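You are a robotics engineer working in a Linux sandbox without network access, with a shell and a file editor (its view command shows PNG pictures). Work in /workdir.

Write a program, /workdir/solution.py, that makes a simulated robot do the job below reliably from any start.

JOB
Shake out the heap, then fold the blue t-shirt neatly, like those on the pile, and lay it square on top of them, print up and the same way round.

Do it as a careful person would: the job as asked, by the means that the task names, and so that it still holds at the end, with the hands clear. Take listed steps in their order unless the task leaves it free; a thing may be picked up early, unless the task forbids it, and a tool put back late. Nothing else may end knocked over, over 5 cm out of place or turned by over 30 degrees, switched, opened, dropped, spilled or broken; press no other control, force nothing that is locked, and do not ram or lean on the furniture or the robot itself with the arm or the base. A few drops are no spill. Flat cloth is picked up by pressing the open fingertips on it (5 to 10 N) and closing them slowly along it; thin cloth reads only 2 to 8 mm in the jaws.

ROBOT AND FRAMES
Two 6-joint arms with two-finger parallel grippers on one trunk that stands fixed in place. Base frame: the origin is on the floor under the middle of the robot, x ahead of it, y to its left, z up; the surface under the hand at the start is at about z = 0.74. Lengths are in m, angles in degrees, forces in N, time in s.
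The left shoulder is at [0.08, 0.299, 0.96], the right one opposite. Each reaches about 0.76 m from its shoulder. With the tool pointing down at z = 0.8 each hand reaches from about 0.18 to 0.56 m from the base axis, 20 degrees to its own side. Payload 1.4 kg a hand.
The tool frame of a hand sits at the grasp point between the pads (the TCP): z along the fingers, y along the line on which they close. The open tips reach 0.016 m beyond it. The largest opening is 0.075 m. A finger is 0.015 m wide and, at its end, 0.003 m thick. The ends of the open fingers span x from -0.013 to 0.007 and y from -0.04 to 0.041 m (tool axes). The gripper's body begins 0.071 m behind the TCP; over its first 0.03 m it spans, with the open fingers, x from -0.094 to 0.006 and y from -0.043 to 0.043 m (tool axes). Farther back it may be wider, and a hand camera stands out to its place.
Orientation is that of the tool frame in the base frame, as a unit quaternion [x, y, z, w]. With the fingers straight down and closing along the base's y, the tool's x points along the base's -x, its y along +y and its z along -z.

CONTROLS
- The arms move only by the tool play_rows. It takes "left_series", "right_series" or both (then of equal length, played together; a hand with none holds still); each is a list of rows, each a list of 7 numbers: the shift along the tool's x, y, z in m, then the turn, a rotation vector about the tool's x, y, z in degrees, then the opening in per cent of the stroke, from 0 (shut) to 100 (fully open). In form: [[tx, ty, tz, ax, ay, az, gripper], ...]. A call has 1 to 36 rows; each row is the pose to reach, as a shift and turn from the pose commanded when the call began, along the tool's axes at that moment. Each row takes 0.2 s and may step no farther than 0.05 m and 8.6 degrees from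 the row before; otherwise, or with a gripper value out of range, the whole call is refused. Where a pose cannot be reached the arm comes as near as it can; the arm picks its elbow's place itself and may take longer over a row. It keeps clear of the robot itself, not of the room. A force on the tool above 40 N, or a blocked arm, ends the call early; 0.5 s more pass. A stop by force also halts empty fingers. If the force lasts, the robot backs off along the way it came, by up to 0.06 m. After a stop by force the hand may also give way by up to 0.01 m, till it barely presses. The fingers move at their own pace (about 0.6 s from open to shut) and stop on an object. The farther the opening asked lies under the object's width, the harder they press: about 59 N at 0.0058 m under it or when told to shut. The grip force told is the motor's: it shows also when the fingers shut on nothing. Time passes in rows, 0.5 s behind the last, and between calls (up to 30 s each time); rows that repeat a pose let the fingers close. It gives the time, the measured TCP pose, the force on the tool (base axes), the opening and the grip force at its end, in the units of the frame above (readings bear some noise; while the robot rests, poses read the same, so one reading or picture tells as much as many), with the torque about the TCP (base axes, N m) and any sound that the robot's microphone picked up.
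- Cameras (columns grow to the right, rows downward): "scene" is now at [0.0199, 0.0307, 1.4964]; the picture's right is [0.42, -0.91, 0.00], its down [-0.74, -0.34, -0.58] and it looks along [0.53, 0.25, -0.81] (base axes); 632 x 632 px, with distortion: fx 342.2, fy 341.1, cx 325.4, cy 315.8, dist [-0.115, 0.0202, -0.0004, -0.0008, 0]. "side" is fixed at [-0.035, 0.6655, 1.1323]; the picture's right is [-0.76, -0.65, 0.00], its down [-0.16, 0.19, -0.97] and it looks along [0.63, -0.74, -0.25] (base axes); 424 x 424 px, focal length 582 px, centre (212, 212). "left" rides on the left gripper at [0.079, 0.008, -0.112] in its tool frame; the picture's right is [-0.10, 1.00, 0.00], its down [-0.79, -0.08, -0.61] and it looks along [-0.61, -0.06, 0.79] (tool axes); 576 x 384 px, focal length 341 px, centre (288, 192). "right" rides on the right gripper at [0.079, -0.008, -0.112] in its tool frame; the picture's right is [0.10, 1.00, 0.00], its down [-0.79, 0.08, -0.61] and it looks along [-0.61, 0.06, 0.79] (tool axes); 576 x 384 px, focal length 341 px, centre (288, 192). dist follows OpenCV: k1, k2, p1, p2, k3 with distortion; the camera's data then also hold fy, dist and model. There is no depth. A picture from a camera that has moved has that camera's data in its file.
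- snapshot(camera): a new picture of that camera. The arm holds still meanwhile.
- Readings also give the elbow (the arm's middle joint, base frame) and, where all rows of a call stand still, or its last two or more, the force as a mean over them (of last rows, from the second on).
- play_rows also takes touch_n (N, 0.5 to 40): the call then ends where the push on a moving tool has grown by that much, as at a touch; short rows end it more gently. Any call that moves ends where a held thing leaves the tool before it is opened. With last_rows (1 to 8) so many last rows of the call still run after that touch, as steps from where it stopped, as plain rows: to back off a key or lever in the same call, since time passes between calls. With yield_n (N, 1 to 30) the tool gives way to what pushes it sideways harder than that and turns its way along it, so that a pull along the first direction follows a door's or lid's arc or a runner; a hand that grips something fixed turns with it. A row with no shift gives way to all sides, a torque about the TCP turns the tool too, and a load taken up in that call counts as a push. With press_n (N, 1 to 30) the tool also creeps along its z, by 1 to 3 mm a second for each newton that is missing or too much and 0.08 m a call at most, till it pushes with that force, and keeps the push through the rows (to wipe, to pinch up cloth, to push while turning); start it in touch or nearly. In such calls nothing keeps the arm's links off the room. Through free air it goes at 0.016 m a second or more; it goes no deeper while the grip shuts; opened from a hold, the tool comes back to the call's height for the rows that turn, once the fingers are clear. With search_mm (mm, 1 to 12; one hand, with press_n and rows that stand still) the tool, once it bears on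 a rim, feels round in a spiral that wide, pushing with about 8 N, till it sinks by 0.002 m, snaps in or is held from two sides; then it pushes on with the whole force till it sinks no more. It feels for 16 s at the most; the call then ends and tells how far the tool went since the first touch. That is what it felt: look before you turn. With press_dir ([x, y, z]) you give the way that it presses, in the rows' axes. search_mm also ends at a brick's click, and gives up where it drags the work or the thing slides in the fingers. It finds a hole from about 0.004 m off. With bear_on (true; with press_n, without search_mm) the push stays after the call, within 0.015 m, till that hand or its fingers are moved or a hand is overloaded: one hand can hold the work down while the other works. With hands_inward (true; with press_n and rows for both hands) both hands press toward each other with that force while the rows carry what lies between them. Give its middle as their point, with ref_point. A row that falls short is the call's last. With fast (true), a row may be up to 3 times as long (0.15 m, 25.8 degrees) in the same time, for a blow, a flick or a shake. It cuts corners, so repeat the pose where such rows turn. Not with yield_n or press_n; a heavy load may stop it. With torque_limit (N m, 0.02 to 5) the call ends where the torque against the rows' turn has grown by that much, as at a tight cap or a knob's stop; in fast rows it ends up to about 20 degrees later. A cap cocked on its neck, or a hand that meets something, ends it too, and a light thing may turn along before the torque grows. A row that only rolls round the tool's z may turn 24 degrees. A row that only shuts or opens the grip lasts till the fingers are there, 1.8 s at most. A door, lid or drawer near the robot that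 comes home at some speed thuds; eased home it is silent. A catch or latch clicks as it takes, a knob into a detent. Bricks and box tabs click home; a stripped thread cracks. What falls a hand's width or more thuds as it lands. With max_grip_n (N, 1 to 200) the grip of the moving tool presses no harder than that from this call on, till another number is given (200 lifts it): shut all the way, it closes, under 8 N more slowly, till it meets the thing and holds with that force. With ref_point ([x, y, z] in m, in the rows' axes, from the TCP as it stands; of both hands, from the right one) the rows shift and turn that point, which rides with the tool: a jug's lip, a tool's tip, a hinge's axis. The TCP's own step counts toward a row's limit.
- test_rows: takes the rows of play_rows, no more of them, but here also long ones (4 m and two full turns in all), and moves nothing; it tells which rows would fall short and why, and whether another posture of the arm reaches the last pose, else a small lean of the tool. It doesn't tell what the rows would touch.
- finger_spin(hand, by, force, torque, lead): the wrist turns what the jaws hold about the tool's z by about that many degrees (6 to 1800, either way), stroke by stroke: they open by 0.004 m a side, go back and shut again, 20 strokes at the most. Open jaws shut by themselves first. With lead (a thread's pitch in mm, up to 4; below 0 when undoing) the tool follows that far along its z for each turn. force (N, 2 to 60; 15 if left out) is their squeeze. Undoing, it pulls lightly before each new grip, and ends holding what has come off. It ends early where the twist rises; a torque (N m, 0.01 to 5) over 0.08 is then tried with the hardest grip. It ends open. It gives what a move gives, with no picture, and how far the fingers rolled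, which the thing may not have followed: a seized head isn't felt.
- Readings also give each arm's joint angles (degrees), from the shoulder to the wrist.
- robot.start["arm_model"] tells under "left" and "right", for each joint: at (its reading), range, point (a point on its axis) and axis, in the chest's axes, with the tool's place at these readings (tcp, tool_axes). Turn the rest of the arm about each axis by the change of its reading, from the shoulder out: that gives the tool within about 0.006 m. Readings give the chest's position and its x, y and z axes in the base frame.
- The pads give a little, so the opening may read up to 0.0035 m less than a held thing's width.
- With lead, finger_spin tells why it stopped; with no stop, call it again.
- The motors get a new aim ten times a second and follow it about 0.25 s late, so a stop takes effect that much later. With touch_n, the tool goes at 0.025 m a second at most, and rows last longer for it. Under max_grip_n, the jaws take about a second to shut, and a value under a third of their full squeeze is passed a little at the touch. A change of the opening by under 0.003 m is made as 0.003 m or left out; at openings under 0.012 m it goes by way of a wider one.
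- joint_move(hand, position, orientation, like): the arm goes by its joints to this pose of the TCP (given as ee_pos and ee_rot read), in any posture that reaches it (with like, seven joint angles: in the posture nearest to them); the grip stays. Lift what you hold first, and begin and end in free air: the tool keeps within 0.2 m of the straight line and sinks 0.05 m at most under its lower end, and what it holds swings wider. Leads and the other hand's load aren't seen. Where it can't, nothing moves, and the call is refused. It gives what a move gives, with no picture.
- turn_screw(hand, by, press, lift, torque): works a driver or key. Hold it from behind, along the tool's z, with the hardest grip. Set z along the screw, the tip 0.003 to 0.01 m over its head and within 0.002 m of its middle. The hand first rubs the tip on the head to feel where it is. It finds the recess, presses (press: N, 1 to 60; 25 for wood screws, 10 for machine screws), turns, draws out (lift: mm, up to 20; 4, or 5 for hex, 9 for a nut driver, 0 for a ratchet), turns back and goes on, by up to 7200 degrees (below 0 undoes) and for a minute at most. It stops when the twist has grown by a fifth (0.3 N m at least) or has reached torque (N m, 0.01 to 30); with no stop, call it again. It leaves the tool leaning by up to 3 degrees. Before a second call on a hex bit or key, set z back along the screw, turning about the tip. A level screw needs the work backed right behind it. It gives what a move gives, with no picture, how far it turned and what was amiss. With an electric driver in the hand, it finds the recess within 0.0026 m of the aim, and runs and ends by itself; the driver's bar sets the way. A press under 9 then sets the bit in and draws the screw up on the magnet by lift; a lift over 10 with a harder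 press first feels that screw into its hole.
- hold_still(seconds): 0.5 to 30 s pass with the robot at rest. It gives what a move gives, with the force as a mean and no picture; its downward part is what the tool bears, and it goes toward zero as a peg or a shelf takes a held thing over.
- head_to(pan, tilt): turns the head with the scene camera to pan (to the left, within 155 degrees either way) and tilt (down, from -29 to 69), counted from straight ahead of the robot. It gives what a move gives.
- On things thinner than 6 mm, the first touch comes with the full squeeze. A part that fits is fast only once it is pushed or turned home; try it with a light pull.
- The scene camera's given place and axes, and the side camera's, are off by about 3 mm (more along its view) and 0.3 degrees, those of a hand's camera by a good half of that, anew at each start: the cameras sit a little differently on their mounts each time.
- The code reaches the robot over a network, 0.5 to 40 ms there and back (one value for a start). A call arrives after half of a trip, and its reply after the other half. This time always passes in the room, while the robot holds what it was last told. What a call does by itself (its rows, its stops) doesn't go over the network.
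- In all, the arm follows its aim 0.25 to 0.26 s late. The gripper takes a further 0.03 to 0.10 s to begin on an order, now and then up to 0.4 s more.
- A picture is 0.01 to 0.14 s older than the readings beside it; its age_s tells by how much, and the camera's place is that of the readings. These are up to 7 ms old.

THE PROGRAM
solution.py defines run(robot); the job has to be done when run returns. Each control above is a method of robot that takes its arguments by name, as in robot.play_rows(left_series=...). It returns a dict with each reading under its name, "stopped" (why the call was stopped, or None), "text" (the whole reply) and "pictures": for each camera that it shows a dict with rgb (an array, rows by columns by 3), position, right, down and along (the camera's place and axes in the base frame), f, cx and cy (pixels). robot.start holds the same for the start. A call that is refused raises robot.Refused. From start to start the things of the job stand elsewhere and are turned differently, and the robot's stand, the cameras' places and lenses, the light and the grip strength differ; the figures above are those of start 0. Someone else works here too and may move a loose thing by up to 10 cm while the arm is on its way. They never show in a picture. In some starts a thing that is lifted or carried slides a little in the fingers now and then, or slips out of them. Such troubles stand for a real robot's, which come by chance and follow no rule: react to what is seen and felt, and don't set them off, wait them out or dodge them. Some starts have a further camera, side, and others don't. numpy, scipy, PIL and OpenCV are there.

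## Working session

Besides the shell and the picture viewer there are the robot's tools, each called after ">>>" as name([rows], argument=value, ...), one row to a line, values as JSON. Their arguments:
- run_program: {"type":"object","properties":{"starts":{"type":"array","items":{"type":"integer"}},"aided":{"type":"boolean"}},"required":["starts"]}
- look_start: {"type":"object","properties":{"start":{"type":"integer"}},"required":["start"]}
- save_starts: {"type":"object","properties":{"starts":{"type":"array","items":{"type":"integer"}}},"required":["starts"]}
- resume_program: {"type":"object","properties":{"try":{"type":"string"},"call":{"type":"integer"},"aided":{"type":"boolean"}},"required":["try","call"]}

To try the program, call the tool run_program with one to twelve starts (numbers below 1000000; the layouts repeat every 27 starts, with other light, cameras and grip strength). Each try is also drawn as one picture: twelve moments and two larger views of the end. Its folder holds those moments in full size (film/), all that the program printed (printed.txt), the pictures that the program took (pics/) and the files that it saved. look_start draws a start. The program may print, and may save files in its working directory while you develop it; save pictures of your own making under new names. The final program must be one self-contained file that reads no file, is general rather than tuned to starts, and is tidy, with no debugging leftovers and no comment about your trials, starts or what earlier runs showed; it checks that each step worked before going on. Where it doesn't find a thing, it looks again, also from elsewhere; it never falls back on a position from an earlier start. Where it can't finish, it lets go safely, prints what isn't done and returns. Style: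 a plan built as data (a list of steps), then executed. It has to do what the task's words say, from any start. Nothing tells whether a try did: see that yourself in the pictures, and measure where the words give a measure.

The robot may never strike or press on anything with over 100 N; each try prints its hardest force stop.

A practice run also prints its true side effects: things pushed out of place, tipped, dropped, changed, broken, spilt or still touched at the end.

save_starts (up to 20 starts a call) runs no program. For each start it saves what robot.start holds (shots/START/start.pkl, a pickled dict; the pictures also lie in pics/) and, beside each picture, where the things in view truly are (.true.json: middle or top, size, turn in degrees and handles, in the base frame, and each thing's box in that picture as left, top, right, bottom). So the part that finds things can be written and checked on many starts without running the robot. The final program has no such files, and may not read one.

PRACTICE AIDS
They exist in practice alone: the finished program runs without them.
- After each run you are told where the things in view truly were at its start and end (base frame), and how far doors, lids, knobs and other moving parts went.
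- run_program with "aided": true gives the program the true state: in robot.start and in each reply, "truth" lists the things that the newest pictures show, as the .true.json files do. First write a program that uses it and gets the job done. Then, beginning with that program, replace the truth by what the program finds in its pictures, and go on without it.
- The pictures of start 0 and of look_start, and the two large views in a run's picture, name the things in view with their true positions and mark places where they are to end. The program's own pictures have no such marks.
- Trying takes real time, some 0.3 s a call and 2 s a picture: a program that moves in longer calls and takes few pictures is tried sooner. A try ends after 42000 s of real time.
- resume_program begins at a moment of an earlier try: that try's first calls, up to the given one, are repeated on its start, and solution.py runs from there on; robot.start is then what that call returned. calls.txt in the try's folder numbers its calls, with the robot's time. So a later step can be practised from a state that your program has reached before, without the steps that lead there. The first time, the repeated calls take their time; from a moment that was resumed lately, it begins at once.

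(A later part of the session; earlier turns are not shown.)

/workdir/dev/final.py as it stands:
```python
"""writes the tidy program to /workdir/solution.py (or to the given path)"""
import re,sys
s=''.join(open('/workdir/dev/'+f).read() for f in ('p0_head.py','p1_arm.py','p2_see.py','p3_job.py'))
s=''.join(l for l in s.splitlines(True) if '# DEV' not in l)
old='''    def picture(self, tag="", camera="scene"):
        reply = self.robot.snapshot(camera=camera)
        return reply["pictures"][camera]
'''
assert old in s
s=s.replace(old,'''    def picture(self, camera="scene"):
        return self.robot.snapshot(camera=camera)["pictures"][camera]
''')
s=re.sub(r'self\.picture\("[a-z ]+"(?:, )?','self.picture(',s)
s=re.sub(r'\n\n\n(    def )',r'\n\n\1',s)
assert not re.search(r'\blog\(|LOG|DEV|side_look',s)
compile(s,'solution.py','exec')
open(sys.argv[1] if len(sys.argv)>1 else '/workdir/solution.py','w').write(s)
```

```bash
cd /workdir && sed -n 1,400p dev/p3_job.py
```

```text
# ---------------------------------------------------------------- the job

PARK = {"left": np.array([0.17, 0.55, 0.965, 60, 5, 0]), "right": np.array([0.17, -0.55, 0.965, -60, 5, 0])}
STRIP_WIDTH, SHOULDER_REACH, PACKET_HEADING, DRAG_HEADING = 0.21, 0.615, -6, 150
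# Rows of the swing that lays the shirt out: place along the shirt, height, and share of the hands' turn.
FLING = [(0.34, 0.54, 0), (0.22, 0.53, 0), (0.1, 0.53, 0), (0.1, 0.515, 0), (0.1, 0.43, 0.03), (0.165, 0.33, 0.16), (0.24, 0.26, 0.3),
         (0.3, 0.2, 0.44), (0.35, 0.145, 0.58), (0.39, 0.095, 0.72), (0.42, 0.055, 0.85), (0.44, 0.028, 0.95), (0.452, 0.012, 1)]
# Waypoints for turning the shirt over by a held line: way still to go, height, and bank of the hands.
TURN_OVER = [(0.44, 0.43, 15), (0.36, 0.35, 15), (0.15, 0.165, 15), (0.06, 0.08, 15), (0.0, 0.012, 15)]
TURN_FOLDED = [(0.4, 0.385, 15), (0.3, 0.29, 15), (0.15, 0.165, 15), (0.06, 0.08, 15), (0.0, 0.012, 15)]
SIDE = {"left": 1, "right": -1}
SCOOP_BANK, SCOOP_SKEW = 66, 40
# Rows that shut a scooping hand while its lower finger stays on the table: height and opening.
SCOOP_CLOSING = [(0.008, 50), (0.007, 40), (0.006, 30), (0.004, 20), (0.002, 10), (-0.002, 0), (-0.002, 0)]
DRAWS = np.arange(0.04, 0.125, 0.01)


def at_height(pose, z):
    return np.array([*pose[:2], z, *pose[3:]])


def arm_swing(hand, point):
    return Rotation.from_euler("z", heading(point[:2] - SHOULDER[hand][:2]), degrees=True)


def along_crease(points, angle, height, bank):
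    """Poses of hands that face each other and hold a ridge that runs along a heading."""
    return {hand: np.array([*points[hand], TABLE + np.broadcast_to(height, 2)[k], angle + 180 * k, 5, bank * (1 - 2 * k)]) for k, hand in enumerate(HANDS)}


def lying(hand, point, z, angle, bank=SCOOP_BANK):
    """A pose with the fingers pointing along a heading, one above the other."""
    return np.array([*point, z, angle + 90 * SIDE[hand], 0, -bank * SIDE[hand]])


def within_reach(hand, point, reach):
    away = point - SHOULDER[hand][:2]
    return point - max(0, np.linalg.norm(away) - reach) * unit(heading(away))


def roomiest(table, side, angles, on_table, in_reach, nearest=0.24):
    """The placing that best keeps some points on the free table top and others within a hand's reach."""
    x, y, angle = (a.ravel() for a in np.meshgrid(np.arange(0.22, 0.6, 0.008), np.arange(-0.24, 0.56, 0.008), angles))
    cos, sin = np.cos(np.radians(angle)), np.sin(np.radians(angle))

    def placed(point):
        return np.stack([x + point[0] * cos - side * point[1] * sin, y + point[0] * sin + side * point[1] * cos], axis=-1)

    margins = [table.free.depth(placed(point)) for point in on_table]
    for hand, point, reach in in_reach:
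        margins += [reach - np.linalg.norm(placed(point) - SHOULDER[hand][:2], axis=1), placed(point)[:, 0] - nearest]
    best = int(np.argmin(np.exp(-np.array(margins).clip(-0.3) / 0.012).sum(axis=0)))
    log("  station", x[best], y[best], angle[best], np.array(margins)[:, best])  # DEV
    return Placing((x[best], y[best]), angle[best], side)


class Job:
    def __init__(self, robot):
        self.robot, self.arms = robot, Arms(robot)
        self.table = self.spreading = self.flat = self.face_down = self.strip = None
        self.view = self.shirt = self.hem_toward = self.bare_pile = self.sun_due = None
        self.shaken, self.lines, self.layings, self.draws, self.halvings, self.scoops = False, 0, 0, 0, 0, 0
        self.let_go_at, self.errors_seen = [], {hand: [np.zeros(6)] for hand in HANDS}

    # ------------------------------------------------------------ looking

    def picture(self, tag="", camera="scene"):
        reply = self.robot.snapshot(camera=camera)
        log_look(reply, tag)  # DEV
        return reply["pictures"][camera]

    def park(self):
        arms = self.arms
        hands = [hand for hand in HANDS if distance(arms.pose[hand][:3], PARK[hand][:3]) > 0.02]
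        if hands:
            arms.play({hand: [(arms.shifted(hand, up=max(0, 0.88 - arms.pose[hand][2])), None), (PARK[hand], 50)]
                       for hand in hands}, speed=0.55)
        for hand in sorted(arms.unsure):
            arms.anchor(hand)

    def lay_out(self, table):
        """Chooses where to spread the shirt and where to fold it."""
        self.table, self.arms.pile = table, table.pile
        self.spreading = roomiest(
            table, -1, np.arange(70, 135, 3.0),
            [(0, -0.02), (0.54, -0.02), (-0.02, 0.2), (0.57, 0.2), (0.06, 0.39), (0.47, 0.39), (0.6, 0.14)],
            [("right", (0, 0), PINCH_REACH), ("left", (0.54, 0), PINCH_REACH), ("left", (0.14, 0.33), PINCH_REACH),
             ("left", (0.42, 0.33), PINCH_REACH), ("right", (0.1, 0.27), PINCH_REACH), ("right", (0, 0.4), 0.78)])
        self.flat = roomiest(
            table, 1, np.arange(-110, -55, 2.0),
            [(0.04, -0.152), (0.14, -0.18), (LENGTH + 0.015, -HALF_WIDTH), (LENGTH + 0.015, 0), (LENGTH, HALF_WIDTH), CUFF_TOP, CUFF_LOW],
            [("left", (0.44, 0.14), 0.685), ("right", (0.04, -0.12), 0.72), ("right", (0.46, -0.12), 0.5), ("right", (0.48, 0.19), 0.73)])
        self.strip = roomiest(
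            table, 1, np.arange(-100, -40, 2.0),
            [(0, -0.11), (LENGTH - 0.01, 0.17), (LENGTH - 0.01, 0.08), (LENGTH - 0.01, 0), (LENGTH - 0.01, -0.1), (0.13, -0.16)],
            [("right", (0.035, -0.08), 0.66), ("right", (0.45, 0.16), 0.69), ("left", (0.36, 0.075), 0.61), ("left", (0.14, -0.195), 0.6)])
        cuffs = [self.strip.at((0.13, out - 0.272)) for out in DRAWS]
        cramped = sum(cuff[0] < 0.23 or table.top_depth(cuff) < 0.015 for cuff in cuffs[:-1])
        hem_room = table.free.depth(self.strip.at((LENGTH + 0.015, DRAWS[cramped] + CREASE)))
        self.face_down = self.strip.moved(np.clip(hem_room, -0.035, 0), DRAWS[cramped])
        log("  pile", table.pile)  # DEV

    def look(self):
        """Takes the hands out of the way and looks for the shirt, and whether the pile is where it was."""
        self.park()
        self.view, self.shirt = self.picture(), None
        pile = self.table.find_pile(self.view) if self.sun_due is None else None
        if pile and distance(pile[0], self.table.pile[0]) > 0.015:
            self.lay_out(Table(self.view))
        elif pile:
            self.table.pile = pile
        shirt = self.table.shirt(self.view, TABLE)
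        if shirt and shirt.area > 0.068:
            self.shirt = self.table.shirt(self.view, TABLE + 0.0007 / shirt.area)
        elif shirt and (shirt.area > 0.03 or not self.grown_pile()):
            self.shirt = self.table.shirt(self.view, TABLE + THICKNESS, THICKNESS) or shirt

    # ------------------------------------------------------------ holding cloth

    def spot(self, hand, target):
        """The place nearest to a target where a hand can pinch the shirt."""
        shirt, points = self.shirt, self.shirt.points
        inside = np.clip(shirt.depth(target) - CELL, 0.006, 0.016) if shirt.depth(target) > 0.008 else 0.016
        at_edge = (shirt.field[shirt.mask] <= inside) | (self.table.top_depth(points) <= 0.016)
        out_of_reach = (np.linalg.norm(points - SHOULDER[hand][:2], axis=1) > PINCH_REACH + 0.01) | (points[:, 0] < 0.21)
        return points[np.argmin(np.linalg.norm(points - target, axis=1) + out_of_reach + 3 * at_edge)]

    def grips(self, points, leans=None, errors=None, level=TABLE, turn=0):
        """Poses in which the hands can pinch at these points, or None."""
        wishes = {}
        for hand, point in points.items():
            away = point - SHOULDER[hand][:2]
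            far, press = max(0.0, np.linalg.norm(away) - 0.42), np.interp(np.linalg.norm(away), (0.16, 0.3, 0.42, 0.72), (0.005, 0.012, 0.012, 0.03))
            wishes[hand] = facing(hand, point - (0.004 + 0.2 * far**2) * unit(heading(away)), level - press)
            if leans:
                wishes[hand][3:5] = leans[hand]
            x, y, z = errors[hand] if errors else self.expected_error(hand, point)[:3]
            wishes[hand][:4] -= [x, y, max(0.6 * z, -0.005), math.copysign(turn, wishes[hand][3] - heading(away) + SIDE[hand])]
        poses, gap = self.arms.resolved(wishes)
        log("  grips", points, poses, round(gap, 3))  # DEV
        in_reach = all(distance(poses[hand][:2], wishes[hand][:2]) < 0.02 for hand in poses)
        return poses if in_reach and gap > 0.015 and min(map(self.table.top_depth, points.values())) > 0.012 else None

    def sight(self, poses, z=0.79):
        """Holds the hands over these poses; returns how far their cameras show them to be from their readings."""
        if poses is None:
            raise Trouble("the cloth is out of reach")
        self.arms.play({hand: [(at_height(poses[hand], z + up), 50) for up in (0.06, 0.02, 0)] + [(None, None)] for hand in poses}, speed=0.5)
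        return {hand: self.sighted_error(hand, self.shirt.marks) for hand in poses}

    def expected_error(self, hand, point):
        """Shift and turn by which a hand's reading is likely to be off over a point, from the errors seen so far."""
        return arm_swing(hand, point).apply(np.median(self.errors_seen[hand], axis=0).reshape(2, 3)).ravel()

    def sighted_error(self, hand, marks):
        tip = self.arms.position(hand)
        error = reading_error(self.picture("sight", hand), tip, marks, self.expected_error(hand, tip))
        self.errors_seen[hand].append(arm_swing(hand, tip).inv().apply(error.reshape(2, 3)).ravel())
        return error[:3]

    def pinch(self, points, leans=None, errors=None, level=TABLE, two_layers=()):
        """Presses the open fingertips on the cloth and closes them along it; a hand that catches too little tries farther in."""
        arms, middle = self.arms, self.shirt.points.mean(axis=0)
        for attempt in range(3):
            poses = self.grips(points, leans, errors, level, turn=attempt * (12 if leans else 35))
            if poses is None:
                raise Trouble("the cloth is out of reach")
            if any(arms.pose[hand][2] > level + 0.06 for hand in poses):
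                arms.play({hand: [(at_height(pose, level + up), 50) for up in (0.11, 0.07)] for hand, pose in poses.items()}, speed=0.5)
            elif attempt:
                arms.play({hand: [(at_height(arms.pose[hand], level + 0.04), 50)] for hand in poses})
            arms.play({hand: [(at_height(pose, max(level + up, pose[2] - 0.005 * attempt)), 50 + 15 * attempt) for up in (0.05, 0.03, 0.01, -0.003, -0.1)]
                       + [(None, None), (None, 0)] for hand, pose in poses.items()})
            points = {hand: point + 0.014 * unit(heading(middle - point)) for hand, point in points.items()
                      if not arms.holds(hand) or hand in two_layers and arms.width(hand) < TWO_LAYERS}
            if not points:
                return
            log("  MISS", list(points))  # DEV
            for hand in points: self.picture("missed", hand)  # DEV
        raise Trouble("the fingers catch no cloth")

    def pinch_exactly(self, points, leans=None, two_layers=()):
        errors = self.sight(self.grips(points, leans))
        self.pinch(points, leans, errors, two_layers=two_layers)
        for hand in points: self.picture("pinched", hand)  # DEV
        return errors

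    def scoop(self, edges, inward, skew, bite, thickness):
        """Slides each hand's lower finger inward under a point of an edge, pointing askew to its way, and grips all layers.

        A hand that catches too little goes farther in. Returns for each hand the height at which it feels the table, and how far in it went.
        """
        def play(rows, speed=0.225):
            arms.play({hand: [(lying(hand, edges[hand] + way * unit(inward[hand]) - errors[hand][:2], level[hand] + height, inward[hand] + skew * SIDE[hand]), opening)
                              for way, height, opening in rows] for hand in hands}, speed)

        arms, errors = self.arms, {hand: self.expected_error(hand, edges[hand])[:3] for hand in edges}
        hands, level, bites = list(edges), {hand: TABLE - errors[hand][2] for hand in edges}, {}
        play([(-0.016, 0.12, 60)], speed=0.5)
        play([(-0.016, height, 60) for height in (0.065, 0.048, 0.036, 0.028, 0.022, 0.018)])
        self.touch_down(hands)
        level = {hand: arms.position(hand)[2] - 0.023 for hand in edges}
        way_in = [(share * bite, 0.008, 60) for share in (-0.1, 0.15, 0.4, 0.65, 0.9, 0.9)]
        try:
            for depth in (bite, bite + 0.012, bite + 0.024):
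                play(way_in + [(depth, height, opening) for height, opening in SCOOP_CLOSING])
                bites.update(dict.fromkeys(hands, depth))
                hands = [hand for hand in hands if arms.width(hand) < thickness]
                if not hands:
                    return level, bites
                self.picture("scooped")  # DEV
                way_in = [(depth, height, opening) for height, opening in SCOOP_CLOSING[-3::-1]] + [(depth + more, 0.008, 60) for more in (0.004, 0.01, 0.01)]
            raise Trouble("the fingers do not catch all layers")
        except Trouble:
            for hand in edges:
                self.slip_out(hand, inward[hand] + 180, 0.004)
            raise

    def touch_down(self, hands):
        """Lowers each hand step by step till it sinks no more."""
        arms = self.arms
        for _ in range(5):
            heights = {hand: arms.position(hand)[2] for hand in hands}
            arms.play({hand: [(arms.shifted(hand, up=-0.007), None)] for hand in hands})
            hands = [hand for hand in hands if arms.position(hand)[2] < heights[hand] - 0.003]
            if not hands:
                return

    def lift_off(self, hand, rise):
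        """Raises a hand step by step till it is read that much higher."""
        arms = self.arms
        goal = arms.position(hand)[2] + rise
        for _ in range(6):
            z = max(goal, arms.pose[hand][2] + goal - arms.position(hand)[2] + 0.002)
            arms.play({hand: [(at_height(arms.pose[hand], z), None)]})
            if arms.position(hand)[2] > goal - 0.003:
                return

    def slip_out(self, hand, angle, rise):
        """Raises the fingers that scooped an edge, opens them and draws them out along a heading."""
        self.lift_off(hand, rise)
        way = (0, 0), (0, 0), (0.005, 0.002), (0.025, 0.005), (0.055, 0.012), (0.07, 0.055)
        self.arms.play({hand: [(self.arms.shifted(hand, out * unit(angle), up), 30) for out, up in way]})

    def check_hold(self, hands):
        for hand in hands:
            if not self.arms.holds(hand):
                raise Trouble(f"the {hand} hand has lost the cloth")

    def release(self, hands, press=0.0):
        """Opens the fingers, smoothing the pinched cloth out if they press on it, and draws them off it."""
        arms = self.arms
        self.let_go_at = [arms.position(hand)[:2] for hand in hands]
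        arms.play({hand: [(arms.shifted(hand, up=-press), None), (None, 50), (arms.shifted(hand, back=0.025), None),
                          (arms.shifted(hand, up=0.025, back=0.045), None)] for hand in hands})

    def brush_off(self, angle, way):
        """Opens the fingers at the end of a fold and goes on along a heading, so that the edge falls that way."""
        arms = self.arms
        arms.play({hand: [(None, 40)] + [(arms.shifted(hand, ahead * unit(angle), up), None) for ahead, up in way] for hand in HANDS})

    def comb(self, frame, length, error):
        """Passes the open left hand just above the folded cloth, along a frame up to its origin, so that a raised edge falls flat."""
        def over(along, height):
            return np.array([*frame.at((along, 0)), TABLE + height, frame.angle, 30, 0]) - [*error, 0, 0, 0]

        arms = self.arms
        arms.play({"right": [(arms.shifted("right", up=0.07), None), (PARK["right"], 50)]}, speed=0.55)
        arms.play({"left": [(over(along, height), 90) for along, height in ((-length / 2, 0.09), (-length, 0.08), (-length, 0.034))]})
        height = 0.027 + arms.pose["left"][2] - arms.position("left")[2]
        arms.play({"left": [(over(along, height + up), None) for along, up in ((0.01 - length, 0), (0, 0), (0.004, 0.06))]}, speed=0.15)

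    def stroke(self, frame, level):
        """Passes the shut right hand outward over the right half of the folded shirt, first high and then low, so that it settles."""
        def over(along, out, height):
            point = within_reach("right", frame.at((along, out)), 0.755)
            return lying("right", point, level + height, heading(point - SHOULDER["right"][:2]), 62), 0

        arms = self.arms
        for height, along in itertools.product((0.042, 0.031), (0.075, 0.0)):
            arms.play({"right": [over(along, 0.01, 0.11)]}, speed=0.5)
            arms.play({"right": [over(along, 0.01, 0.06), over(along, 0.01, height - 0.006)]}, speed=0.15)
            height += arms.pose["right"][2] - arms.position("right")[2]
            arms.play({"right": [over(along, -out, height) for out in (0.03, 0.06, 0.09, 0.12)] + [over(along, -0.13, 0.11)]}, speed=0.1)

    def shake(self, hands):
        arms = self.arms
        arms.play({hand: [(arms.shifted(hand, up=-0.09), None), (arms.pose[hand], None)] * 2 + [(None, None)] for hand in hands}, speed=0.65)
        self.check_hold(hands)

    def carry(self, stages, speed):
        self.arms.play({hand: [(stage[hand], None) for stage in stages] for hand in stages[0]}, speed=speed)

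    def catch_up(self, down=0.0):
        """Moves the hands on by what they trail their commands along the table, then lowers them."""
        arms = self.arms
        lag = {hand: (arms.pose[hand][:2] - arms.position(hand)[:2]).clip(-0.02, 0.02) for hand in HANDS}
        self.carry([{hand: arms.pose[hand] + [*lag[hand], -drop, 0, 0, 0] for hand in HANDS} for drop in sorted({0, down})], speed=0.1)

    def lay_line(self):
        """Lifts the shirt with the left hand, shakes it and lays it down at full length, the held point to the right."""
        def over(along, z, tilt):
            return {"left": facing("left", self.spreading.at((along, 0.14)), z, tilt)}

        lift = max(0.0, 0.87 - self.arms.pose["left"][2])
        self.carry([{"left": self.arms.shifted("left", up=lift)}, over(0.46, 1.36, 80)], speed=0.5)
        self.shake(["left"])
        self.carry([over(0.58, 1.33, 80), over(0.01, 0.765, 10)], speed=0.33)
        self.release(["left"])
        self.hem_toward, self.layings, self.lines = None, 0, self.lines + 1

    def lay_across(self, ends):
        """Lifts the shirt by two ends, pulls it taut, shakes it and draws it over the table toward the robot."""
        def across(out=0.22, z=1.2, tilt=70):
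            start = max(0.0, (0.5 - span) / 2)
            return {hand: facing(hand, self.spreading.at((along, out)), z, tilt) for hand, along in zip(HANDS, (start + span, start))}

        arms = self.arms
        self.pinch(ends)
        span = min(0.5, distance(*map(arms.position, HANDS)) - 0.01)
        self.carry([{hand: arms.shifted(hand, up=0.1) for hand in HANDS}, across()], speed=0.4)
        for _ in range(4):
            self.check_hold(HANDS)
            slack = slack_between(self.picture("held"), *map(arms.position, HANDS))
            log("  span %.3f slack %.3f" % (span, slack))  # DEV
            if slack < 0.002 or span >= 0.56:
                break
            span = min(0.56, span + float(np.clip(slack, 0.01, 0.12)))
            self.carry([across()], speed=0.225)
            if slack < 0.02:
                break
        self.shake(HANDS)
        hang = TABLE + (0.35 if span > 0.45 else 0.43)
        self.carry([across(0.44, hang + 0.06, 80), across(0.43, hang - 0.02, 75), across(0.0, TABLE + 0.145, 35), across(0.0, 0.752, 8)], speed=0.3)
        self.release(HANDS)
        self.hem_toward = self.spreading.angle - 90

    def lay_by_hem(self, corners):
        """Lifts the shirt by its hem, shakes it, swings it out and draws it flat over the folding place."""
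        def place(down, height, tilt=8, towards=self.flat.angle, yaws=None):
            return {hand: facing(hand, to_base(self.flat.at((down, 0)), towards, (0, side * span / 2)), TABLE + height, tilt,
                                 yaws and yaws[hand]) for hand, side in zip(HANDS, (1, -1))}

        def swung(down, height, share):
            return {hand: np.append(pose[:3], (first[hand] + share * (last[hand] - first[hand]))[3:])
                    for hand, pose in place(down, height).items()}

        arms = self.arms
        self.layings += 1
        self.pinch_exactly(corners)
        across = arms.position("left") - arms.position("right")
        span, towards = np.linalg.norm(across), wrap(heading(across) - 90)
        untwisted = {hand: arms.pose[hand][3] + self.flat.angle - towards for hand in HANDS}
        first, last = arms.resolved(place(*FLING[2][:2], 80))[0], arms.resolved(place(*FLING[-1][:2], yaws=untwisted))[0]
        turning = np.linspace(towards, self.flat.angle, 2 + int(abs(towards - self.flat.angle) / 30))[:-1]
        self.carry([{hand: arms.shifted(hand, up=0.1) for hand in HANDS}] + [place(0.3, 0.54, 70, angle) for angle in turning]
                   + [swung(*FLING[0])], speed=0.4)
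        self.shake(HANDS)
        self.carry([swung(*row) for row in FLING[1:]], speed=0.7)
        self.check_hold(HANDS)
        self.release(HANDS, press=0.018)
        self.hem_toward = self.flat.angle

    def turn_over(self, shoulder, hem, line, path, two_layers=()):
        """Lifts the flat shirt along a line from its near shoulder to its hem and lays it down with that line on the far side."""
        def place(frame, out, height, bank):
            return along_crease({"left": frame.at((0.03, out)), "right": frame.at((0.03 + span, out))}, frame.angle, height, bank)

        arms, angle = self.arms, heading(hem - shoulder)
        self.pinch_exactly({"left": self.spot("left", shoulder), "right": self.spot("right", hem)}, {"left": (angle, 5), "right": (angle + 180, 5)}, two_layers)
        shoulder, hem = (arms.position(hand)[:2] for hand in HANDS)
        span, angle = distance(shoulder, hem) + 0.02, heading(hem - shoulder)
        stages = [place(line, -way, height, bank) for way, height, bank in path]
        self.carry([place(Placing(shoulder - 0.034 * unit(angle), angle), 0.01, 0.1, 10), stages[0]], speed=0.3)
        self.check_hold(HANDS)
        self.picture("draping")  # DEV
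        self.carry(stages[1:], speed=0.2)
        self.check_hold(HANDS)
        self.release(HANDS, press=0.008)
        self.hem_toward = self.flat.angle

    # ------------------------------------------------------------ choosing where to hold

    def reachable(self, tips):
        points = {hand: self.spot(hand, tip) for hand, tip in tips.items()}
        return points if all(distance(tips[hand], points[hand]) < 0.025 for hand in tips) and self.grips(points) else None

    def hem_grips(self):
        """Points in the corners of the hem, or None."""
        shirt = self.shirt
        if self.hem_toward is None or shirt.area < 0.08:
            return None
        misfit, body = BODY.fit(shirt, self.hem_toward)
        log("  body misfit %.4f area %.3f" % (misfit, shirt.area), body.at((LENGTH, 0)), body.angle)  # DEV
        tips = {hand: shirt.tip_near(body.at((LENGTH, SIDE[hand] * HALF_WIDTH))) for hand in HANDS}
        return self.reachable(tips) if misfit < 0.0052 else None

    def cuff_grips(self):
```

```bash
cd /workdir && sed -n 401,812p dev/p3_job.py
```

```text
        """Points at the ends of the two sleeves, when one shows at the far end and the other was just let go; or None."""
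        cuff = self.hem_toward == self.spreading.angle - 90 and self.shirt.far_cuff(self.hem_toward)
        if not cuff:
            return None
        ends = (self.let_go_at[0], cuff[0]) if cuff[1] > 0 else (cuff[0], self.let_go_at[1])
        points = self.reachable({hand: self.shirt.tip_near(end + 0.2 * (end - np.mean(ends, axis=0))) for hand, end in zip(HANDS, ends)})
        return points if points and distance(*points.values()) > 0.3 else None

    def loose_end(self):
        """Where to take the shirt next: mostly the end that hung lowest, now and then another one, so that no state keeps coming back."""
        if self.hem_toward == self.spreading.angle - 90:
            turns = (-90 if self.lines % 3 else -40, 0, 90)
        else:
            turns = (0, -90, 90) if self.hem_toward is None else (60, -60)
        points = next(filter(None, (self.reachable({"left": self.shirt.tip_toward(self.spreading.angle + turn)}) for turn in turns)), None)
        return points["left"] if points else self.spot("left", self.spreading.at((0.35, 0.15)))

    def shoulders(self, strip):
        """Points in the upper corners of the strip."""
        return {hand: self.shirt.inside_top(strip, strip.own(point)[1], 0.016) for hand, point in self.shirt.inside_edges(strip, 0.04, 0.022).items()}

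    def way_to_room(self, packet):
        """How far the folded shirt should be drawn by its corner for the right hand to fit between it and the pile."""
        for way in np.arange(0, 0.085, 0.01):
            drawn = packet.moved(*way * unit(DRAG_HEADING))
            room = np.linalg.norm((np.abs(to_local(*self.table.pile, drawn.at((0.07, -0.26)))) - FOLDED / 2).clip(0))
            if room > 0.04 or drawn.origin[0] < 0.415:
                break
        return way

    def grown_pile(self):
        """The pile with the cloth that has been added to it, or None."""
        stack = self.sun_due is not None and self.table.stack(self.view)
        return stack if stack and area(stack.mask & (self.bare_pile.field < -0.004)) > 0.001 else None

    def follow(self, template, guess):
        """Where a part of the shirt's outline has got to, seen past the arms that hold it."""
        shirt = self.table.shirt(self.picture("drawn"), TABLE + 0.007, behind_arms=True)
        if shirt is None:
            raise Trouble("the shirt is not in sight")
        return template.follow(shirt, guess)[1]

    # ------------------------------------------------------------ checks: each returns what the next step needs, or nothing

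    def tolerance(self):
        """How far a measured size or edge may be off. It widens a little with each folding, as a camera may err to one side."""
        return 0.022 + 0.002 * min(self.halvings, 4)

    def sees_things(self):
        return self.table and (self.shirt or self.grown_pile())

    def lies_beside_pile(self):
        return self.shirt and self.sun_due is None and self.grips({"left": self.spot("left", SHOULDER["left"][:2])})

    def is_shaken(self):
        return self.shaken and self.lies_beside_pile()

    def shows_hem(self):
        worth_it = self.layings < 5 and self.shirt.area > 0.132 if self.hem_toward == self.flat.angle else self.layings < 2
        return worth_it and self.hem_grips()

    def lies_flat(self):
        if self.shirt.sun is None and 0 < self.layings < 6 and self.shirt.area > 0.143:
            return NEAR_PART.fit(self.shirt, self.flat.angle)[1]
        return self.lies_on_back()

    def lies_on_back(self):
        shirt = self.shirt
        if not self.layings or shirt.sun_area < 0.005 or shirt.area < 0.11:
            return None
        misfit, body = NEAR_PART.fit(shirt, self.flat.angle)
        collar = shirt.collar(body)
        log("  flat misfit %.4f area %.3f sun %.4f" % (misfit, shirt.area, shirt.sun_area), body.origin, body.angle, body.own(shirt.sun))  # DEV
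        if collar is None or misfit > 0.007 or distance(body.own(shirt.sun), SUN) > 0.03 or distance(collar, shirt.sun) < 0.135:
            return None
        shoulder = Placing(shirt.sun, heading(shirt.sun - collar)).at((0.028 - SUN[0], -0.005 - CREASE))
        log("  shoulder depth %.3f" % shirt.depth(shoulder))  # DEV
        return (shoulder, body.at((LENGTH, -0.02 - CREASE))) if shirt.depth(shoulder) > -0.012 else None

    def has_one_side_in(self):
        shirt = self.shirt
        if shirt.sun is not None or not 0.12 < shirt.area < 0.155:
            return None
        misfit, body = ONE_SIDE.fit(shirt, self.face_down.angle)
        collar = shirt.collar(body)
        log("  one side misfit %.4f area %.3f" % (misfit, shirt.area), body.origin, body.angle, collar is not None and body.own(collar))  # DEV
        return body if misfit < 0.0056 and collar is not None and abs(body.own(collar)[1]) < 0.023 else None

    def is_strip(self):
        shirt = self.shirt
        middle, angle, size = shirt.box(self.strip.angle)
        strip = Placing(middle, angle).moved(-size[0] / 2, 0)
        collar = shirt.collar(strip)
        log("  strip", strip.origin, angle, size, "fill %.2f" % (shirt.area / size.prod()), collar is not None and strip.own(collar))  # DEV
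        neat = np.all(np.abs(size - (LENGTH, STRIP_WIDTH)) < (0.025, 0.02)) and shirt.area > 0.88 * size.prod()
        return (strip, size[0]) if neat and shirt.sun is None and (collar is None or abs(strip.own(collar)[1]) < 0.028) else None

    def strip_is_near(self):
        found = self.is_strip()
        return found if found and distance(self.shoulders(found[0])["right"], SHOULDER["right"][:2]) < SHOULDER_REACH + 0.025 + 0.02 * self.draws else None

    def is_packet(self):
        shirt = self.shirt
        if shirt.sun_area < 0.0042:
            return None
        middle, angle, size = shirt.box(heading(shirt.points.mean(axis=0) - shirt.sun))
        packet = Placing(middle, angle)
        sticking_out = (np.abs(packet.own(shirt.outline)) - size / 2).max()
        log("  packet", middle, angle, size, "fill %.2f out %.3f" % (shirt.area / size.prod(), sticking_out), packet.own(shirt.sun))  # DEV
        neat = np.all(np.abs(size - FOLDED) < self.tolerance()) and shirt.area > 0.86 * size.prod() and sticking_out < 0.015
        return (packet, size) if neat and abs(packet.own(shirt.sun)[1]) < 0.025 else None

    def packet_points_away(self):
        found = self.is_packet()
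        return found if found and abs(found[0].angle - PACKET_HEADING) < 20 and self.way_to_room(found[0]) < 0.045 else None

    def lies_on_pile(self):
        stack = not self.shirt and self.grown_pile()
        if not stack or not 0.0042 < stack.sun_area < 0.008:
            return False
        added, eye = stack.outline[self.bare_pile.depth(stack.outline) < -0.006], self.view["position"]
        edges = [added + (added - eye[:2]) * lower / (eye[2] - PILE_TOP) for lower in (-0.006, 0.012)]  # the outline may be its upper or lower edge
        overhang = (np.abs(to_local(*self.table.pile, edges)) - FOLDED / 2).max(axis=2).min(axis=0).max(initial=0)
        log("  stack overhang %.3f sun %.4f added %.4f" % (overhang, stack.sun_area, area(stack.mask & (self.bare_pile.field < -0.004))), to_local(self.sun_due, self.table.pile[1], stack.sun))  # DEV
        return max(overhang, *np.abs(to_local(self.sun_due, self.table.pile[1], stack.sun)) + 0.004) < self.tolerance()

    # ------------------------------------------------------------ steps

    def survey(self, _):
        """Turns the head till it sees table, pile and shirt."""
        self.park()
        for pan, tilt in ((3, 55), (15, 50), (-15, 52), (0, 45), (0, 65)):
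            self.robot.head_to(pan=pan, tilt=tilt)
            view = self.picture("survey")
            try:
                self.lay_out(Table(view))
            except Trouble:
                continue
            if self.table.shirt(view, TABLE):
                return
        raise Trouble("the pile and the shirt are not both in sight")

    def fetch(self, _):
        """Lifts the shirt with the right hand, off the pile if it lies there, and puts it down in front of the robot."""
        if self.shirt:
            self.pinch({"right": self.spot("right", self.shirt.points.mean(axis=0))})
        else:
            self.shirt, pile = self.table.stack(self.view), Placing(*self.table.pile)
            middle = pile.at(pile.own(self.shirt.points.mean(axis=0)).clip(-0.04, 0.04))
            self.pinch({"right": within_reach("right", middle, 0.62)}, level=PILE_TOP + 0.002)
        self.carry([{"right": self.arms.shifted("right", up=0.2)}]
                   + [{"right": facing("right", self.spreading.at((along, 0.12)), z, tilt)} for along, z, tilt in ((0.1, 1.3, 80), (0.3, 1.25, 80), (0.3, 0.79, 10))], speed=0.3)
        self.check_hold(["right"])
        self.release(["right"])
        self.sun_due, self.shaken = None, False

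    def shake_out(self, _):
        """Lifts the heap by its near edge, shakes it and lays it down in a line."""
        shirt = self.shirt
        self.pinch({"left": self.spot("left", shirt.tip_toward(heading(SHOULDER["left"][:2] / 2 - shirt.points.mean(axis=0))))})
        self.lay_line()
        self.shaken = True

    def spread(self, _):
        """Lays the shirt out by its cuffs, or else by two ends that lie far apart."""
        ends = self.cuff_grips()
        if not ends:
            self.pinch({"left": self.loose_end()})
            self.lay_line()
            LOG["tag"] = "line"  # DEV
            self.look()
            if not self.shirt:
                raise Trouble("the shirt is not in sight")
            ends = {hand: self.spot(hand, self.shirt.tip_toward(self.spreading.angle + turn)) for hand, turn in zip(HANDS, (0, 180))}
        if distance(*ends.values()) > 0.3:
            self.lay_across(ends)

    def turn_on_back(self, body):
        self.layings += 1
        self.turn_over(*body.at([(0.065, -0.185), (LENGTH, -0.15)]), self.flat.moved(0, 0.2), TURN_OVER)

    def fold_far_side(self, crease):
        """Lifts the shirt along a crease, so that the side beyond it falls behind, and lays it on its face."""
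        self.turn_over(*crease, self.face_down.moved(0, CREASE), TURN_FOLDED, two_layers=["right"])
        self.hem_toward, self.layings, self.draws, self.scoops = None, 0, 0, 0

    def fold_near_side(self, body):
        """Takes the near cuff and hem corner, draws the shirt closer by them and turns that side over onto the back."""
        def stage(frame, own, height, bank):
            return along_crease({hand: frame.at(own[k]) - errors[hand][:2] for k, hand in enumerate(HANDS)}, frame.angle, height, bank)

        arms, shirt = self.arms, self.shirt
        points = {"left": self.spot("left", shirt.tip_toward(body.angle - 100)),
                  "right": self.spot("right", shirt.tip_near(body.at((LENGTH + 0.01, -HALF_WIDTH - 0.01))))}
        own = np.array([body.own(points[hand]) for hand in HANDS])
        log("  own", own.ravel())  # DEV
        own[1, 0] = max(own[1, 0], LENGTH - 0.018)
        errors = self.pinch_exactly(points, {"left": (body.angle, 5), "right": (body.angle + 180, 5)})
        goal = self.strip.moved(self.strip.own(body.origin)[0] / 2, max(0, 0.225 - self.strip.at(own[0])[0]))
        self.carry([{hand: at_height(arms.pose[hand], TABLE + 0.014) for hand in HANDS}, stage(goal, own, 0.018, -10),
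                    stage(goal, own, (0.1, 0.018), -10), stage(goal, own + [[0, 0.02], [0, 0]], (0.09, 0.018), -10)], speed=0.15)
        far_edge = [body.own(shirt.inside_edges(body, along, 0.002)["left"])[1] for along in (0.1, 0.41)]
        body = self.follow(shirt.template(body, (-1, -0.04)), goal.moved(0, -0.015))
        first = np.array([body.own((arms.position(hand) + errors[hand])[:2]) for hand in HANDS])
        flat = np.array([[first[0, 0], own[0, 1]], first[1]])
        last = flat * [1, -1] + np.outer(np.subtract(far_edge, STRIP_WIDTH), [0, 2]) + [[0.012, -0.002], [0.0, 0.004]]
        last[1, 1] = max(last[1, 1], first[1, 1] + 0.08)  # a narrower flap springs back
        log("  drawn", body.origin, body.angle, first.ravel(), last.ravel())  # DEV
        self.carry([stage(body, (first + last) / 2 + cos * (first - last) / 2, 0.016 + np.array([1 if cos > 0 else sin, sin]) * (0.006 + 0.3 * (last - flat)[:, 1]), 12 * cos - 22)
                    for cos, sin in map(unit, range(30, 181, 30))], speed=0.15)
        self.catch_up()
        self.check_hold(HANDS)
        self.picture("draped")  # DEV
        self.brush_off(body.angle + 90, [(0.015, 0.012), (0.04, 0.02), (0.05, 0.06)])

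    def draw_closer(self, found):
        """Swings the strip's upper end toward the robot, so that the right hand reaches its near shoulder."""
        def swung(point, turn):
            return to_base(pivot, turn, point - pivot)

        strip, length = found
        self.draws += 1
        pivot, point, shoulder = strip.at((length - 0.08, 0)), self.shirt.inside_edges(strip, 0.075, 0.01)["right"], self.shoulders(strip)["right"]
        turn = next((turn for turn in range(3, 20) if swung(point, turn)[0] < 0.26
                     or distance(swung(shoulder, turn), SHOULDER["right"][:2]) < SHOULDER_REACH), 20)
        self.pinch_exactly({"left": point}, {"left": (strip.angle + 90, 5)})
        first = self.arms.pose["left"]
        last = first + [*(swung(point, turn + 2) - point), 0, turn, 0, 0]
        self.carry([{"left": at_height(pose, TABLE + 0.012)} for pose in (first, last, last)], speed=0.1)
        self.release(["left"], press=0.015)

    def fold_in_half(self, found):
        """Takes the shoulders, draws the strip taut by them and lays them on the corners of the hem."""
        arms, shirt, (strip, length) = self.arms, self.shirt, found
        self.halvings += 1
        angle, shoulders, draw = strip.angle, self.shoulders(strip), 0.05 * unit(strip.angle + 180)
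        log("  shoulders", shoulders)  # DEV
        leans = {"left": (angle + 65, 25), "right": (angle + 100, 15)}
        last_errors = self.sight(self.grips(shirt.inside_edges(strip, length - 0.115, 0.03), leans))
        errors = self.pinch_exactly(shoulders, {"left": (angle + 65, 3), "right": (angle + 122, 20)})
        first = {hand: arms.pose[hand] + [*draw, 0, 0, 0, 0] for hand in HANDS}
        self.carry([{hand: at_height(poses[hand], TABLE + 0.022 - errors[hand][2]) for hand in HANDS} for poses in (arms.pose, first)], speed=0.15)
        drawn = self.follow(shirt.template(strip, (0.185, -1)), strip.moved(-0.05, 0))
        hem = drawn.moved(length - 0.002, strip.own(sum(shirt.inside_edges(strip, length - 0.05, 0).values()) / 2)[1])
        held = {hand: (arms.position(hand) + errors[hand])[:2] for hand in HANDS}
        log("  hem", hem.origin, hem.angle, [hem.own(held[hand]) for hand in HANDS], [strip.own(shoulders[hand]) for hand in HANDS])  # DEV
        middle = (hem.own(sum(held.values()) / 2) + strip.own(sum(shoulders.values()) / 2))[1] / 2 - 0.01
        span = max(distance(*held.values()), distance(*shoulders.values())) + 0.008
        landing = {hand: hem.at((0.004 * SIDE[hand] - strip.own(shoulders[hand])[0], middle + SIDE[hand] * span / 2)) for hand in HANDS}
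        last = {hand: np.array([*landing[hand] - last_errors[hand][:2], 0, *leans[hand], bank]) for hand, bank in zip(HANDS, (0, 30))}
        self.carry([{hand: at_height(first[hand] + share * (last[hand] - first[hand]), TABLE + height - last_errors[hand][2]) for hand in HANDS}
                    for share, height in ((0.1, 0.1), (0.3, 0.16), (0.5, 0.17), (0.7, 0.135), (0.9, 0.07), (1, 0.022))], speed=0.2)
        self.catch_up()
        self.check_hold(HANDS)
        self.picture("draped")  # DEV
        self.brush_off(hem.angle, [(0.015, 0.008), (0.055, 0.014), (0.06, 0.06)])
        self.picture("draped")  # DEV
        self.comb(hem.moved(0.015, 0), 0.11, last_errors["left"])

    def turn_packet(self, found):
        """Draws the folded shirt round by a corner of its fold till the collar points away, and on till there is room beside it."""
        arms, (packet, size) = self.arms, found
        self.scoop({"left": packet.at((-size[0] / 2, size[1] / 2 - 0.04))}, {"left": packet.angle + 15}, 0, 0.028, ONE_LAYER)
        start, pivot, turn = arms.pose["left"][:2], packet.at((-0.02, -0.115)), PACKET_HEADING - packet.angle
        poses = [lying("left", to_base(pivot, share * turn, start - pivot), TABLE + 0.02, packet.angle + 15 + share * turn, SCOOP_BANK - 46 * share)
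                 for share in np.linspace(0, 1, 5)]
        way = self.way_to_room(Placing(to_base(pivot, turn, packet.origin - pivot), PACKET_HEADING))
        log("  turned", to_base(pivot, turn, packet.origin - pivot), "way", way)  # DEV
        self.carry([{"left": pose} for pose in poses + [poses[-1] + [*way * unit(PACKET_HEADING + DRAG_HEADING), 0, 0, 0, 0]]], speed=0.15)
        self.picture("draped")  # DEV
        self.slip_out("left", PACKET_HEADING + 180, 0.004)

    def lay_on_pile(self, found):
        """Lifts the folded shirt by its sides, next to the collar, and draws it onto the pile."""
        def inward(frame, skew=SCOOP_SKEW):
            return {hand: frame.angle + (skew - 90) * SIDE[hand] for hand in HANDS}

        def stage(frame, height, laid, bank=SCOOP_BANK, lifted=1.0):
            """Poses that have the fold at a frame's origin and so high over the table, with a share of the shirt laid down."""
            poses = {}
            for hand, (length, out) in held.items():
                point = frame.at((laid * length - (1 - laid) * 0.037, out))
                z = felt[hand] + height + 0.018 + (length - 0.003) * (1 - laid**1.4)
                poses[hand] = lying(hand, point, z, inward(frame)[hand], bank)
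                if hand not in flat:  # stretched out, this hand points away from its shoulder and curls its edge inward
                    curl = max(0.0, frame.angle - heading(point - SHOULDER[hand][:2])) * laid
                    point = within_reach(hand, to_base(point, frame.angle, (-0.014 * laid, 0.04 * laid)), 0.757)
                    poses[hand] = blend(poses[hand], facing(hand, point, z + 0.03 * laid, 80 - 20 * laid) + [0, 0, 0, 12 + curl / 2, 0, -1 - curl], lifted)
            return poses

        arms, (packet, size), rise = self.arms, found, PILE_TOP - TABLE
        start, goal = packet.moved(-size[0] / 2, 0), Placing(*self.table.pile).moved(0.004 - size[0] / 2, 0)
        flat = HANDS if distance(goal.at((0.175, -0.09)), SHOULDER["right"][:2]) < 0.68 else HANDS[:1]
        again, self.scoops = min(self.scoops, 3), self.scoops + 1
        sun = start.own(self.shirt.sun)  # the farther it lies from the fold, the shorter is the lower half
        edges = self.shirt.inside_edges(start, min(0.175, 0.212 - 0.7 * sun[0]) - 0.01 * (again % 2), 0)
        felt, bites = self.scoop(edges, inward(start, 0), SCOOP_SKEW, 0.042, ALL_LAYERS - 0.0005 * again)
        self.carry([{hand: at_height(arms.shifted(hand, (0.8 * bites[hand] - 0.012) * unit(start.angle + 90 * SIDE[hand])), felt[hand] + 0.016)
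                     for hand in HANDS}] * 2, speed=0.2)
        start = start.moved(*start.own(sun_near(self.picture("scooped"), self.shirt.sun, TABLE + THICKNESS)) - sun)
        held = {hand: start.own(arms.position(hand)[:2]) for hand in HANDS}
        aim = goal.moved(-0.003, 0.01, -2.5) if "right" in flat else goal.moved(0.001, 0.003, 3)
        log("  held", held, "sun", sun, felt)  # DEV
        self.carry([stage(start, 0, laid, lifted=1 - laid) for laid in (1, 0.7, 0.4)] + [stage(start.moved(0.09, 0), rise + 0.03, 0)], speed=0.2)
        self.bare_pile, self.sun_due = self.table.stack(self.view), goal.at(sun)
        self.carry([stage(start.moved(0.09, 0).toward(aim, share), rise + 0.03, 0) for share in (0.33, 0.67, 0.9, 1, 1)], speed=0.2)
        for tolerance in (0.011, 0.015, math.inf):
            self.check_hold(HANDS)
            self.picture("hanging")  # DEV
            self.carry([stage(aim, rise + 0.012 * laid, laid, SCOOP_BANK + 8 * laid) for laid in np.linspace(0, 1, 7)], speed=0.18)
            self.catch_up()
            self.carry([{hand: arms.shifted(hand, up=-0.025) for hand in flat}], speed=0.1)
            self.touch_down(flat)
            off = goal.own(sun_near(self.picture("placed held"), self.sun_due, PILE_TOP + THICKNESS)) - sun
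            log("  off", (off * 1000).round())  # DEV
            self.side_look("placed held")  # DEV
            if np.abs(off).max() < tolerance:
                break
            self.carry([{hand: arms.shifted(hand, up=0.04) for hand in HANDS}] + [stage(aim, rise + 0.025, laid) for laid in (0.7, 0.4, 0.1)], speed=0.2)
            aim = aim.moved(*-0.8 * off.clip(-0.03, 0.03))
            self.carry([stage(aim, rise + 0.03, 0)] * 3, speed=0.2)
        if "right" not in flat:
            arms.play({"right": [(None, 70)] * 2 + [(facing("right", within_reach("right", arms.pose["right"][:2] + out * unit(goal.angle - 70), 0.775), PILE_TOP + up, 80), None)
                                                  for out, up in ((0.04, 0.11), (0.06, 0.17))]}, speed=0.15)
            self.picture("placed held")  # DEV
        for hand in reversed(flat):
            self.slip_out(hand, goal.angle + 90 * SIDE[hand], 0.012)
            self.picture("placed held")  # DEV
        self.side_look("placed held")  # DEV
        if "right" not in flat:
            self.park()
            self.picture("placed held")  # DEV
            self.stroke(Placing(*self.table.pile), felt["right"] + rise)

    def side_look(self, tag):  # DEV
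        try: log_look(self.robot.snapshot(camera="side"), tag)  # DEV
        except self.robot.Refused: pass  # DEV

    def let_go(self):
        """Lowers whatever is held onto the table, opens the hands and takes them clear."""
        arms = self.arms
        for _ in range(4):
            try:
                empty = [hand for hand in HANDS if arms.opening[hand] < 10 and not arms.holds(hand)]
                if empty:
                    arms.play({hand: [(None, 50)] for hand in empty})
                holding = [hand for hand in HANDS if arms.holds(hand)]
                if self.spreading and any(arms.pose[hand][2] > 0.82 for hand in holding):
                    self.carry([{hand: facing(hand, self.spreading.at((0.4 if hand == "left" else 0.12, 0.1)), 0.78) for hand in holding}], speed=0.3)
                if holding:
                    self.release(holding)
                    self.hem_toward = None
                return self.park()
            except (Trouble, self.robot.Refused):
                continue


# Each step: its name, its action, the check that shows it done, and how often it may be tried in a row.
PLAN = [
    ("find the pile and the shirt", Job.survey, Job.sees_things, 3),
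    ("bring the shirt in front of the robot", Job.fetch, Job.lies_beside_pile, 5),
    ("shake out the heap", Job.shake_out, Job.is_shaken, 5),
    ("spread the shirt", Job.spread, Job.shows_hem, 40),
    ("swing it out flat", Job.lay_by_hem, Job.lies_flat, 5),
    ("turn it on its back", Job.turn_on_back, Job.lies_on_back, 3),
    ("fold its far side in", Job.fold_far_side, Job.has_one_side_in, 3),
    ("fold its near side in", Job.fold_near_side, Job.is_strip, 3),
    ("draw it closer", Job.draw_closer, Job.strip_is_near, 4),
    ("fold it in half", Job.fold_in_half, Job.is_packet, 3),
    ("turn it round", Job.turn_packet, Job.packet_points_away, 4),
    ("lay it on the pile", Job.lay_on_pile, Job.lies_on_pile, 5),
]
ON_TABLE, FRESH_START, MOST_ACTIONS = range(1, len(PLAN) - 1), 3, 90


def next_step(job, tried):
    """The step that follows the last one whose result is in view, and what that one's check has found."""
    def check(step):
        return (step not in ON_TABLE or job.shirt and job.sun_due is None) and PLAN[step][2](job)

    step, found = next(((step + 1, found) for step in range(tried, -1, -1) if (found := check(step))), (0, None))
    if step == tried + 1 and step in ON_TABLE and (ahead := check(step)):
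        return step + 1, ahead
    return step, found


def run(robot):
    robot = Counting(robot)  # DEV
    job, step, found, tries = Job(robot), 0, None, 0
    LOG["job"] = job  # DEV
    for _ in range(MOST_ACTIONS):
        name, action, _, most_tries = PLAN[step]
        log("STEP", name, "t", job.arms.reading["time"])  # DEV
        try:
            action(job, found)
        except (Trouble, robot.Refused) as trouble:
            print(f"Could not {name}: {trouble}.")
            log("TROUBLE", trouble)  # DEV
        job.let_go()
        LOG["tag"] = TAGS[step]  # DEV
        if job.table:
            job.look()
        if step == 0 and robot.start["time"] > 0: step = resume(job)  # DEV
        tried, (step, found) = step, next_step(job, step)
        if step == len(PLAN):
            return
        tries = tries + 1 if step == tried else 0
        if tries == most_tries:
            if step <= FRESH_START:
                break
            step, found, tries = FRESH_START, None, 0
    print(f"Not done: {', '.join(name for name, *_ in PLAN[step:])}.")
```

```bash
cd /workdir && cat dev/ed.py && cat dev/mock2.py | head -80 && python3 dev/final.py /tmp/f0.py && awk 'length>120' /tmp/f0.py | wc -l && wc -l /tmp/f0.py && grep -n truth dev/p*.py | grep -v old | head
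```

```text
def sub(path, old, new, count=1):
    path='/workdir/dev/'+path; s=open(path).read(); assert s.count(old)>=1,(path,old); assert count!=1 or s.count(old)==1,(path,old,'many'); open(path,'w').write(s.replace(old,new))
def between(path, a, b, new):
    path='/workdir/dev/'+path; s=open(path).read(); i=s.index(a); j=s.index(b,i) if b else len(s); open(path,'w').write(s[:i]+new+s[j:])
"""Kinematic stand-in with synthetic pictures: runs every step of the plan."""
import sys,pickle,glob,json,os,numpy as np,cv2,time
from scipy.spatial.transform import Rotation as Rot
sys.path.insert(0,'/workdir/dev')
def loadcam(p):
    cam=json.load(open(p.replace('.png','.json'))); cam={k:(np.array(v) if isinstance(v,list) else v) for k,v in cam.items()}; cam['rgb']=cv2.imread(p)[...,::-1].copy(); return cam
class Mock:
    class Refused(Exception): pass
    def __init__(s,start,pic):
        s.start=pickle.load(open(f'/workdir/shots/{start}/start.pkl','rb')); s.r={k:v for k,v in s.start.items() if k!='pictures'}; s.pic=pic; s.r['stopped']=None; s.r['text']=''
    def play_rows(s,fast=False,**kw):
        n=0
        for h in ('left','right'):
            rows=kw.get(h+'_series')
            if not rows: continue
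            assert 1<=len(rows)<=36; n=len(rows); prev=np.zeros(7); k=3 if fast else 1
            for r in rows:
                r=np.array(r); assert np.linalg.norm(r[:3]-prev[:3])<=0.05*k,(r,prev)
                a=np.degrees((Rot.from_rotvec(prev[3:6],degrees=True).inv()*Rot.from_rotvec(r[3:6],degrees=True)).magnitude()); assert a<=8.6*k,(a,r,prev); prev=r
            R=Rot.from_quat(s.r[h+'_ee_rot']); s.r[h+'_ee_pos']=list(np.array(s.r[h+'_ee_pos'])+R.apply(r[:3])); s.r[h+'_ee_rot']=list((R*Rot.from_rotvec(r[3:6],degrees=True)).as_quat())
            s.r[h+'_gripper_width']=max(0.006,r[6]*0.00075)
        s.r['time']=round(s.r['time']+0.2*n+0.6,1)
        return dict(s.r,pictures={})
    def joint_move(s,hand,position,orientation):
        s.r[hand+'_ee_pos']=position; s.r[hand+'_ee_rot']=orientation; return dict(s.r,pictures={})
    def head_to(s,**kw): return dict(s.r,pictures={})
    def hold_still(s,**kw): return dict(s.r,pictures={})
    def snapshot(s,camera):
        if camera=='side': raise s.Refused()
        return dict(s.r,pictures={camera:loadcam(s.pic)})
if __name__=='__main__':
    src=open('/workdir/solution.py').read()
    os.makedirs('/workdir/tmp/mock',exist_ok=True); os.chdir('/workdir/tmp/mock')
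    if os.path.exists('log.txt'): os.remove('log.txt')
    g={}; exec(compile(src,'/workdir/solution.py','exec'),g)
    class Fake:
        def __init__(s,st):
            GRID=g['GRID']; t=[t for f in glob.glob(f'/workdir/shots/{st}/pics/*.true.json') for t in json.load(open(f))['things'] if t['name']=='folded blue t-shirt' and t['centre'][2]>0.775]
            s.pile=(np.array(t[0]['centre'][:2]),(t[0]['yaw']+90+90)%180-90) if t else (np.array([0.725,-0.13]),45.)
            rot=st in (8,13,15,23,25)
            s.top=((GRID.sum(-1)>0.31)&(GRID.sum(-1)<1.15)&(GRID[...,0]>0.18)) if rot else ((GRID[...,0]>(0.26 if s.pile[0][0]>0.46 else 0.21))&(GRID[...,0]<0.8)&(abs(GRID[...,1]-0.03)<0.55))
            s.top_depth=g['Shape'](s.top).depth
            s.free=g['Shape'](s.top&~np.all(np.abs(g['to_local'](*s.pile,GRID)+[0.008,0])<g['BOARD']/2+0.004,axis=-1))
        def find_pile(s,cam): return s.pile
    RealTable=g['Table']
    for st in map(int,sys.argv[1].split(',')):
        pic=f'/workdir/keep/survey/{st}.png'
        g['Table']=RealTable if os.path.exists(pic) else (lambda cam:Fake(st))
        if not os.path.exists(pic): pic=f'/workdir/shots/{st}/pics/000_scene.png'
        g['LOG']['limit']=1e9
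        job=g['Job'](g['Counting'](Mock(st,pic)))
        def synth(poly,frame,up=True,sun=None):
            m=np.zeros(g['CELLS'],np.uint8); P=((frame.at(np.array(poly))-g['CORNER'])/g['CELL'])[:,::-1].round().astype(np.int32); cv2.fillPoly(m,[P],1)
            sh=g['Shape'](m>0); sh.sun=frame.at(sun or g['SUN']) if up else None; sh.sun_area=0.006*up; sh.marks={}; g['reading_error']=lambda *a:np.zeros(6); job.table.shirt=lambda cam,z=0,t=0,behind_arms=0:sh; g["sun_near"]=lambda c,n,z:n; job.shirt=sh; return sh
        half=[g[k] for k in ('BACK_NECK','COLLAR','SEAM','CUFF_TOP','CUFF_LOW','ARMPIT','HEM')]
        full=half+[(a,-b) for a,b in half[::-1]]
        DEV=[]
        orig=job.arms.resolved
        def spy(w):
            p,gap=orig(w)
            for h in w: DEV.append((h[0],np.linalg.norm((p[h]-w[h])[:3]),np.linalg.norm((p[h]-w[h])[3:]),gap,np.array(w[h]),p[h]))
            return p,gap
        job.arms.resolved=spy
        def step(name,f):
            t=time.process_time(); t0=job.arms.reading['time']; g['log']('STEP',name); DEV.clear()
            try: f(); res='ok'
            except g['Trouble'] as e: res='TROUBLE '+str(e)
            job.let_go()
            print(name,res,'%.0fs cpu%.1f'%(job.arms.reading['time']-t0,time.process_time()-t),'d%.0f a%.0f g%.0f'%(1000*max(d[1] for d in DEV),max(d[2] for d in DEV),1000*min(d[3] for d in DEV)) if DEV else '',end=' | ',flush=True)
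            if name in sys.argv[2:]:
                print()
                for d in DEV:
                    if d[1]>0.001 or d[2]>8: print('   ',d[0],d[4].round(2),(d[5]-d[4]).round(3),'%.3f'%d[3])
        step('survey',lambda:job.survey(0)); g['LOG']['tag']='x'; job.look()
        if 'all' in sys.argv:
            job.shirt=None; step('fetch',lambda:job.fetch(0))
            synth(full,job.flat,False); step('shake',lambda:job.shake_out(0)); job.hem_toward=job.flat.angle; step('spread',lambda:job.spread(0))
            def hem1():
                job.lay_across({'left':job.spreading.at((0.45,0.33)),'right':job.spreading.at((0.02,0.04))}); job.park()
                job.lay_by_hem({'left':job.spreading.at((0.4,0.27)),'right':job.spreading.at((0.1,0.27))}); job.park()
114
1382 /tmp/f0.py
```

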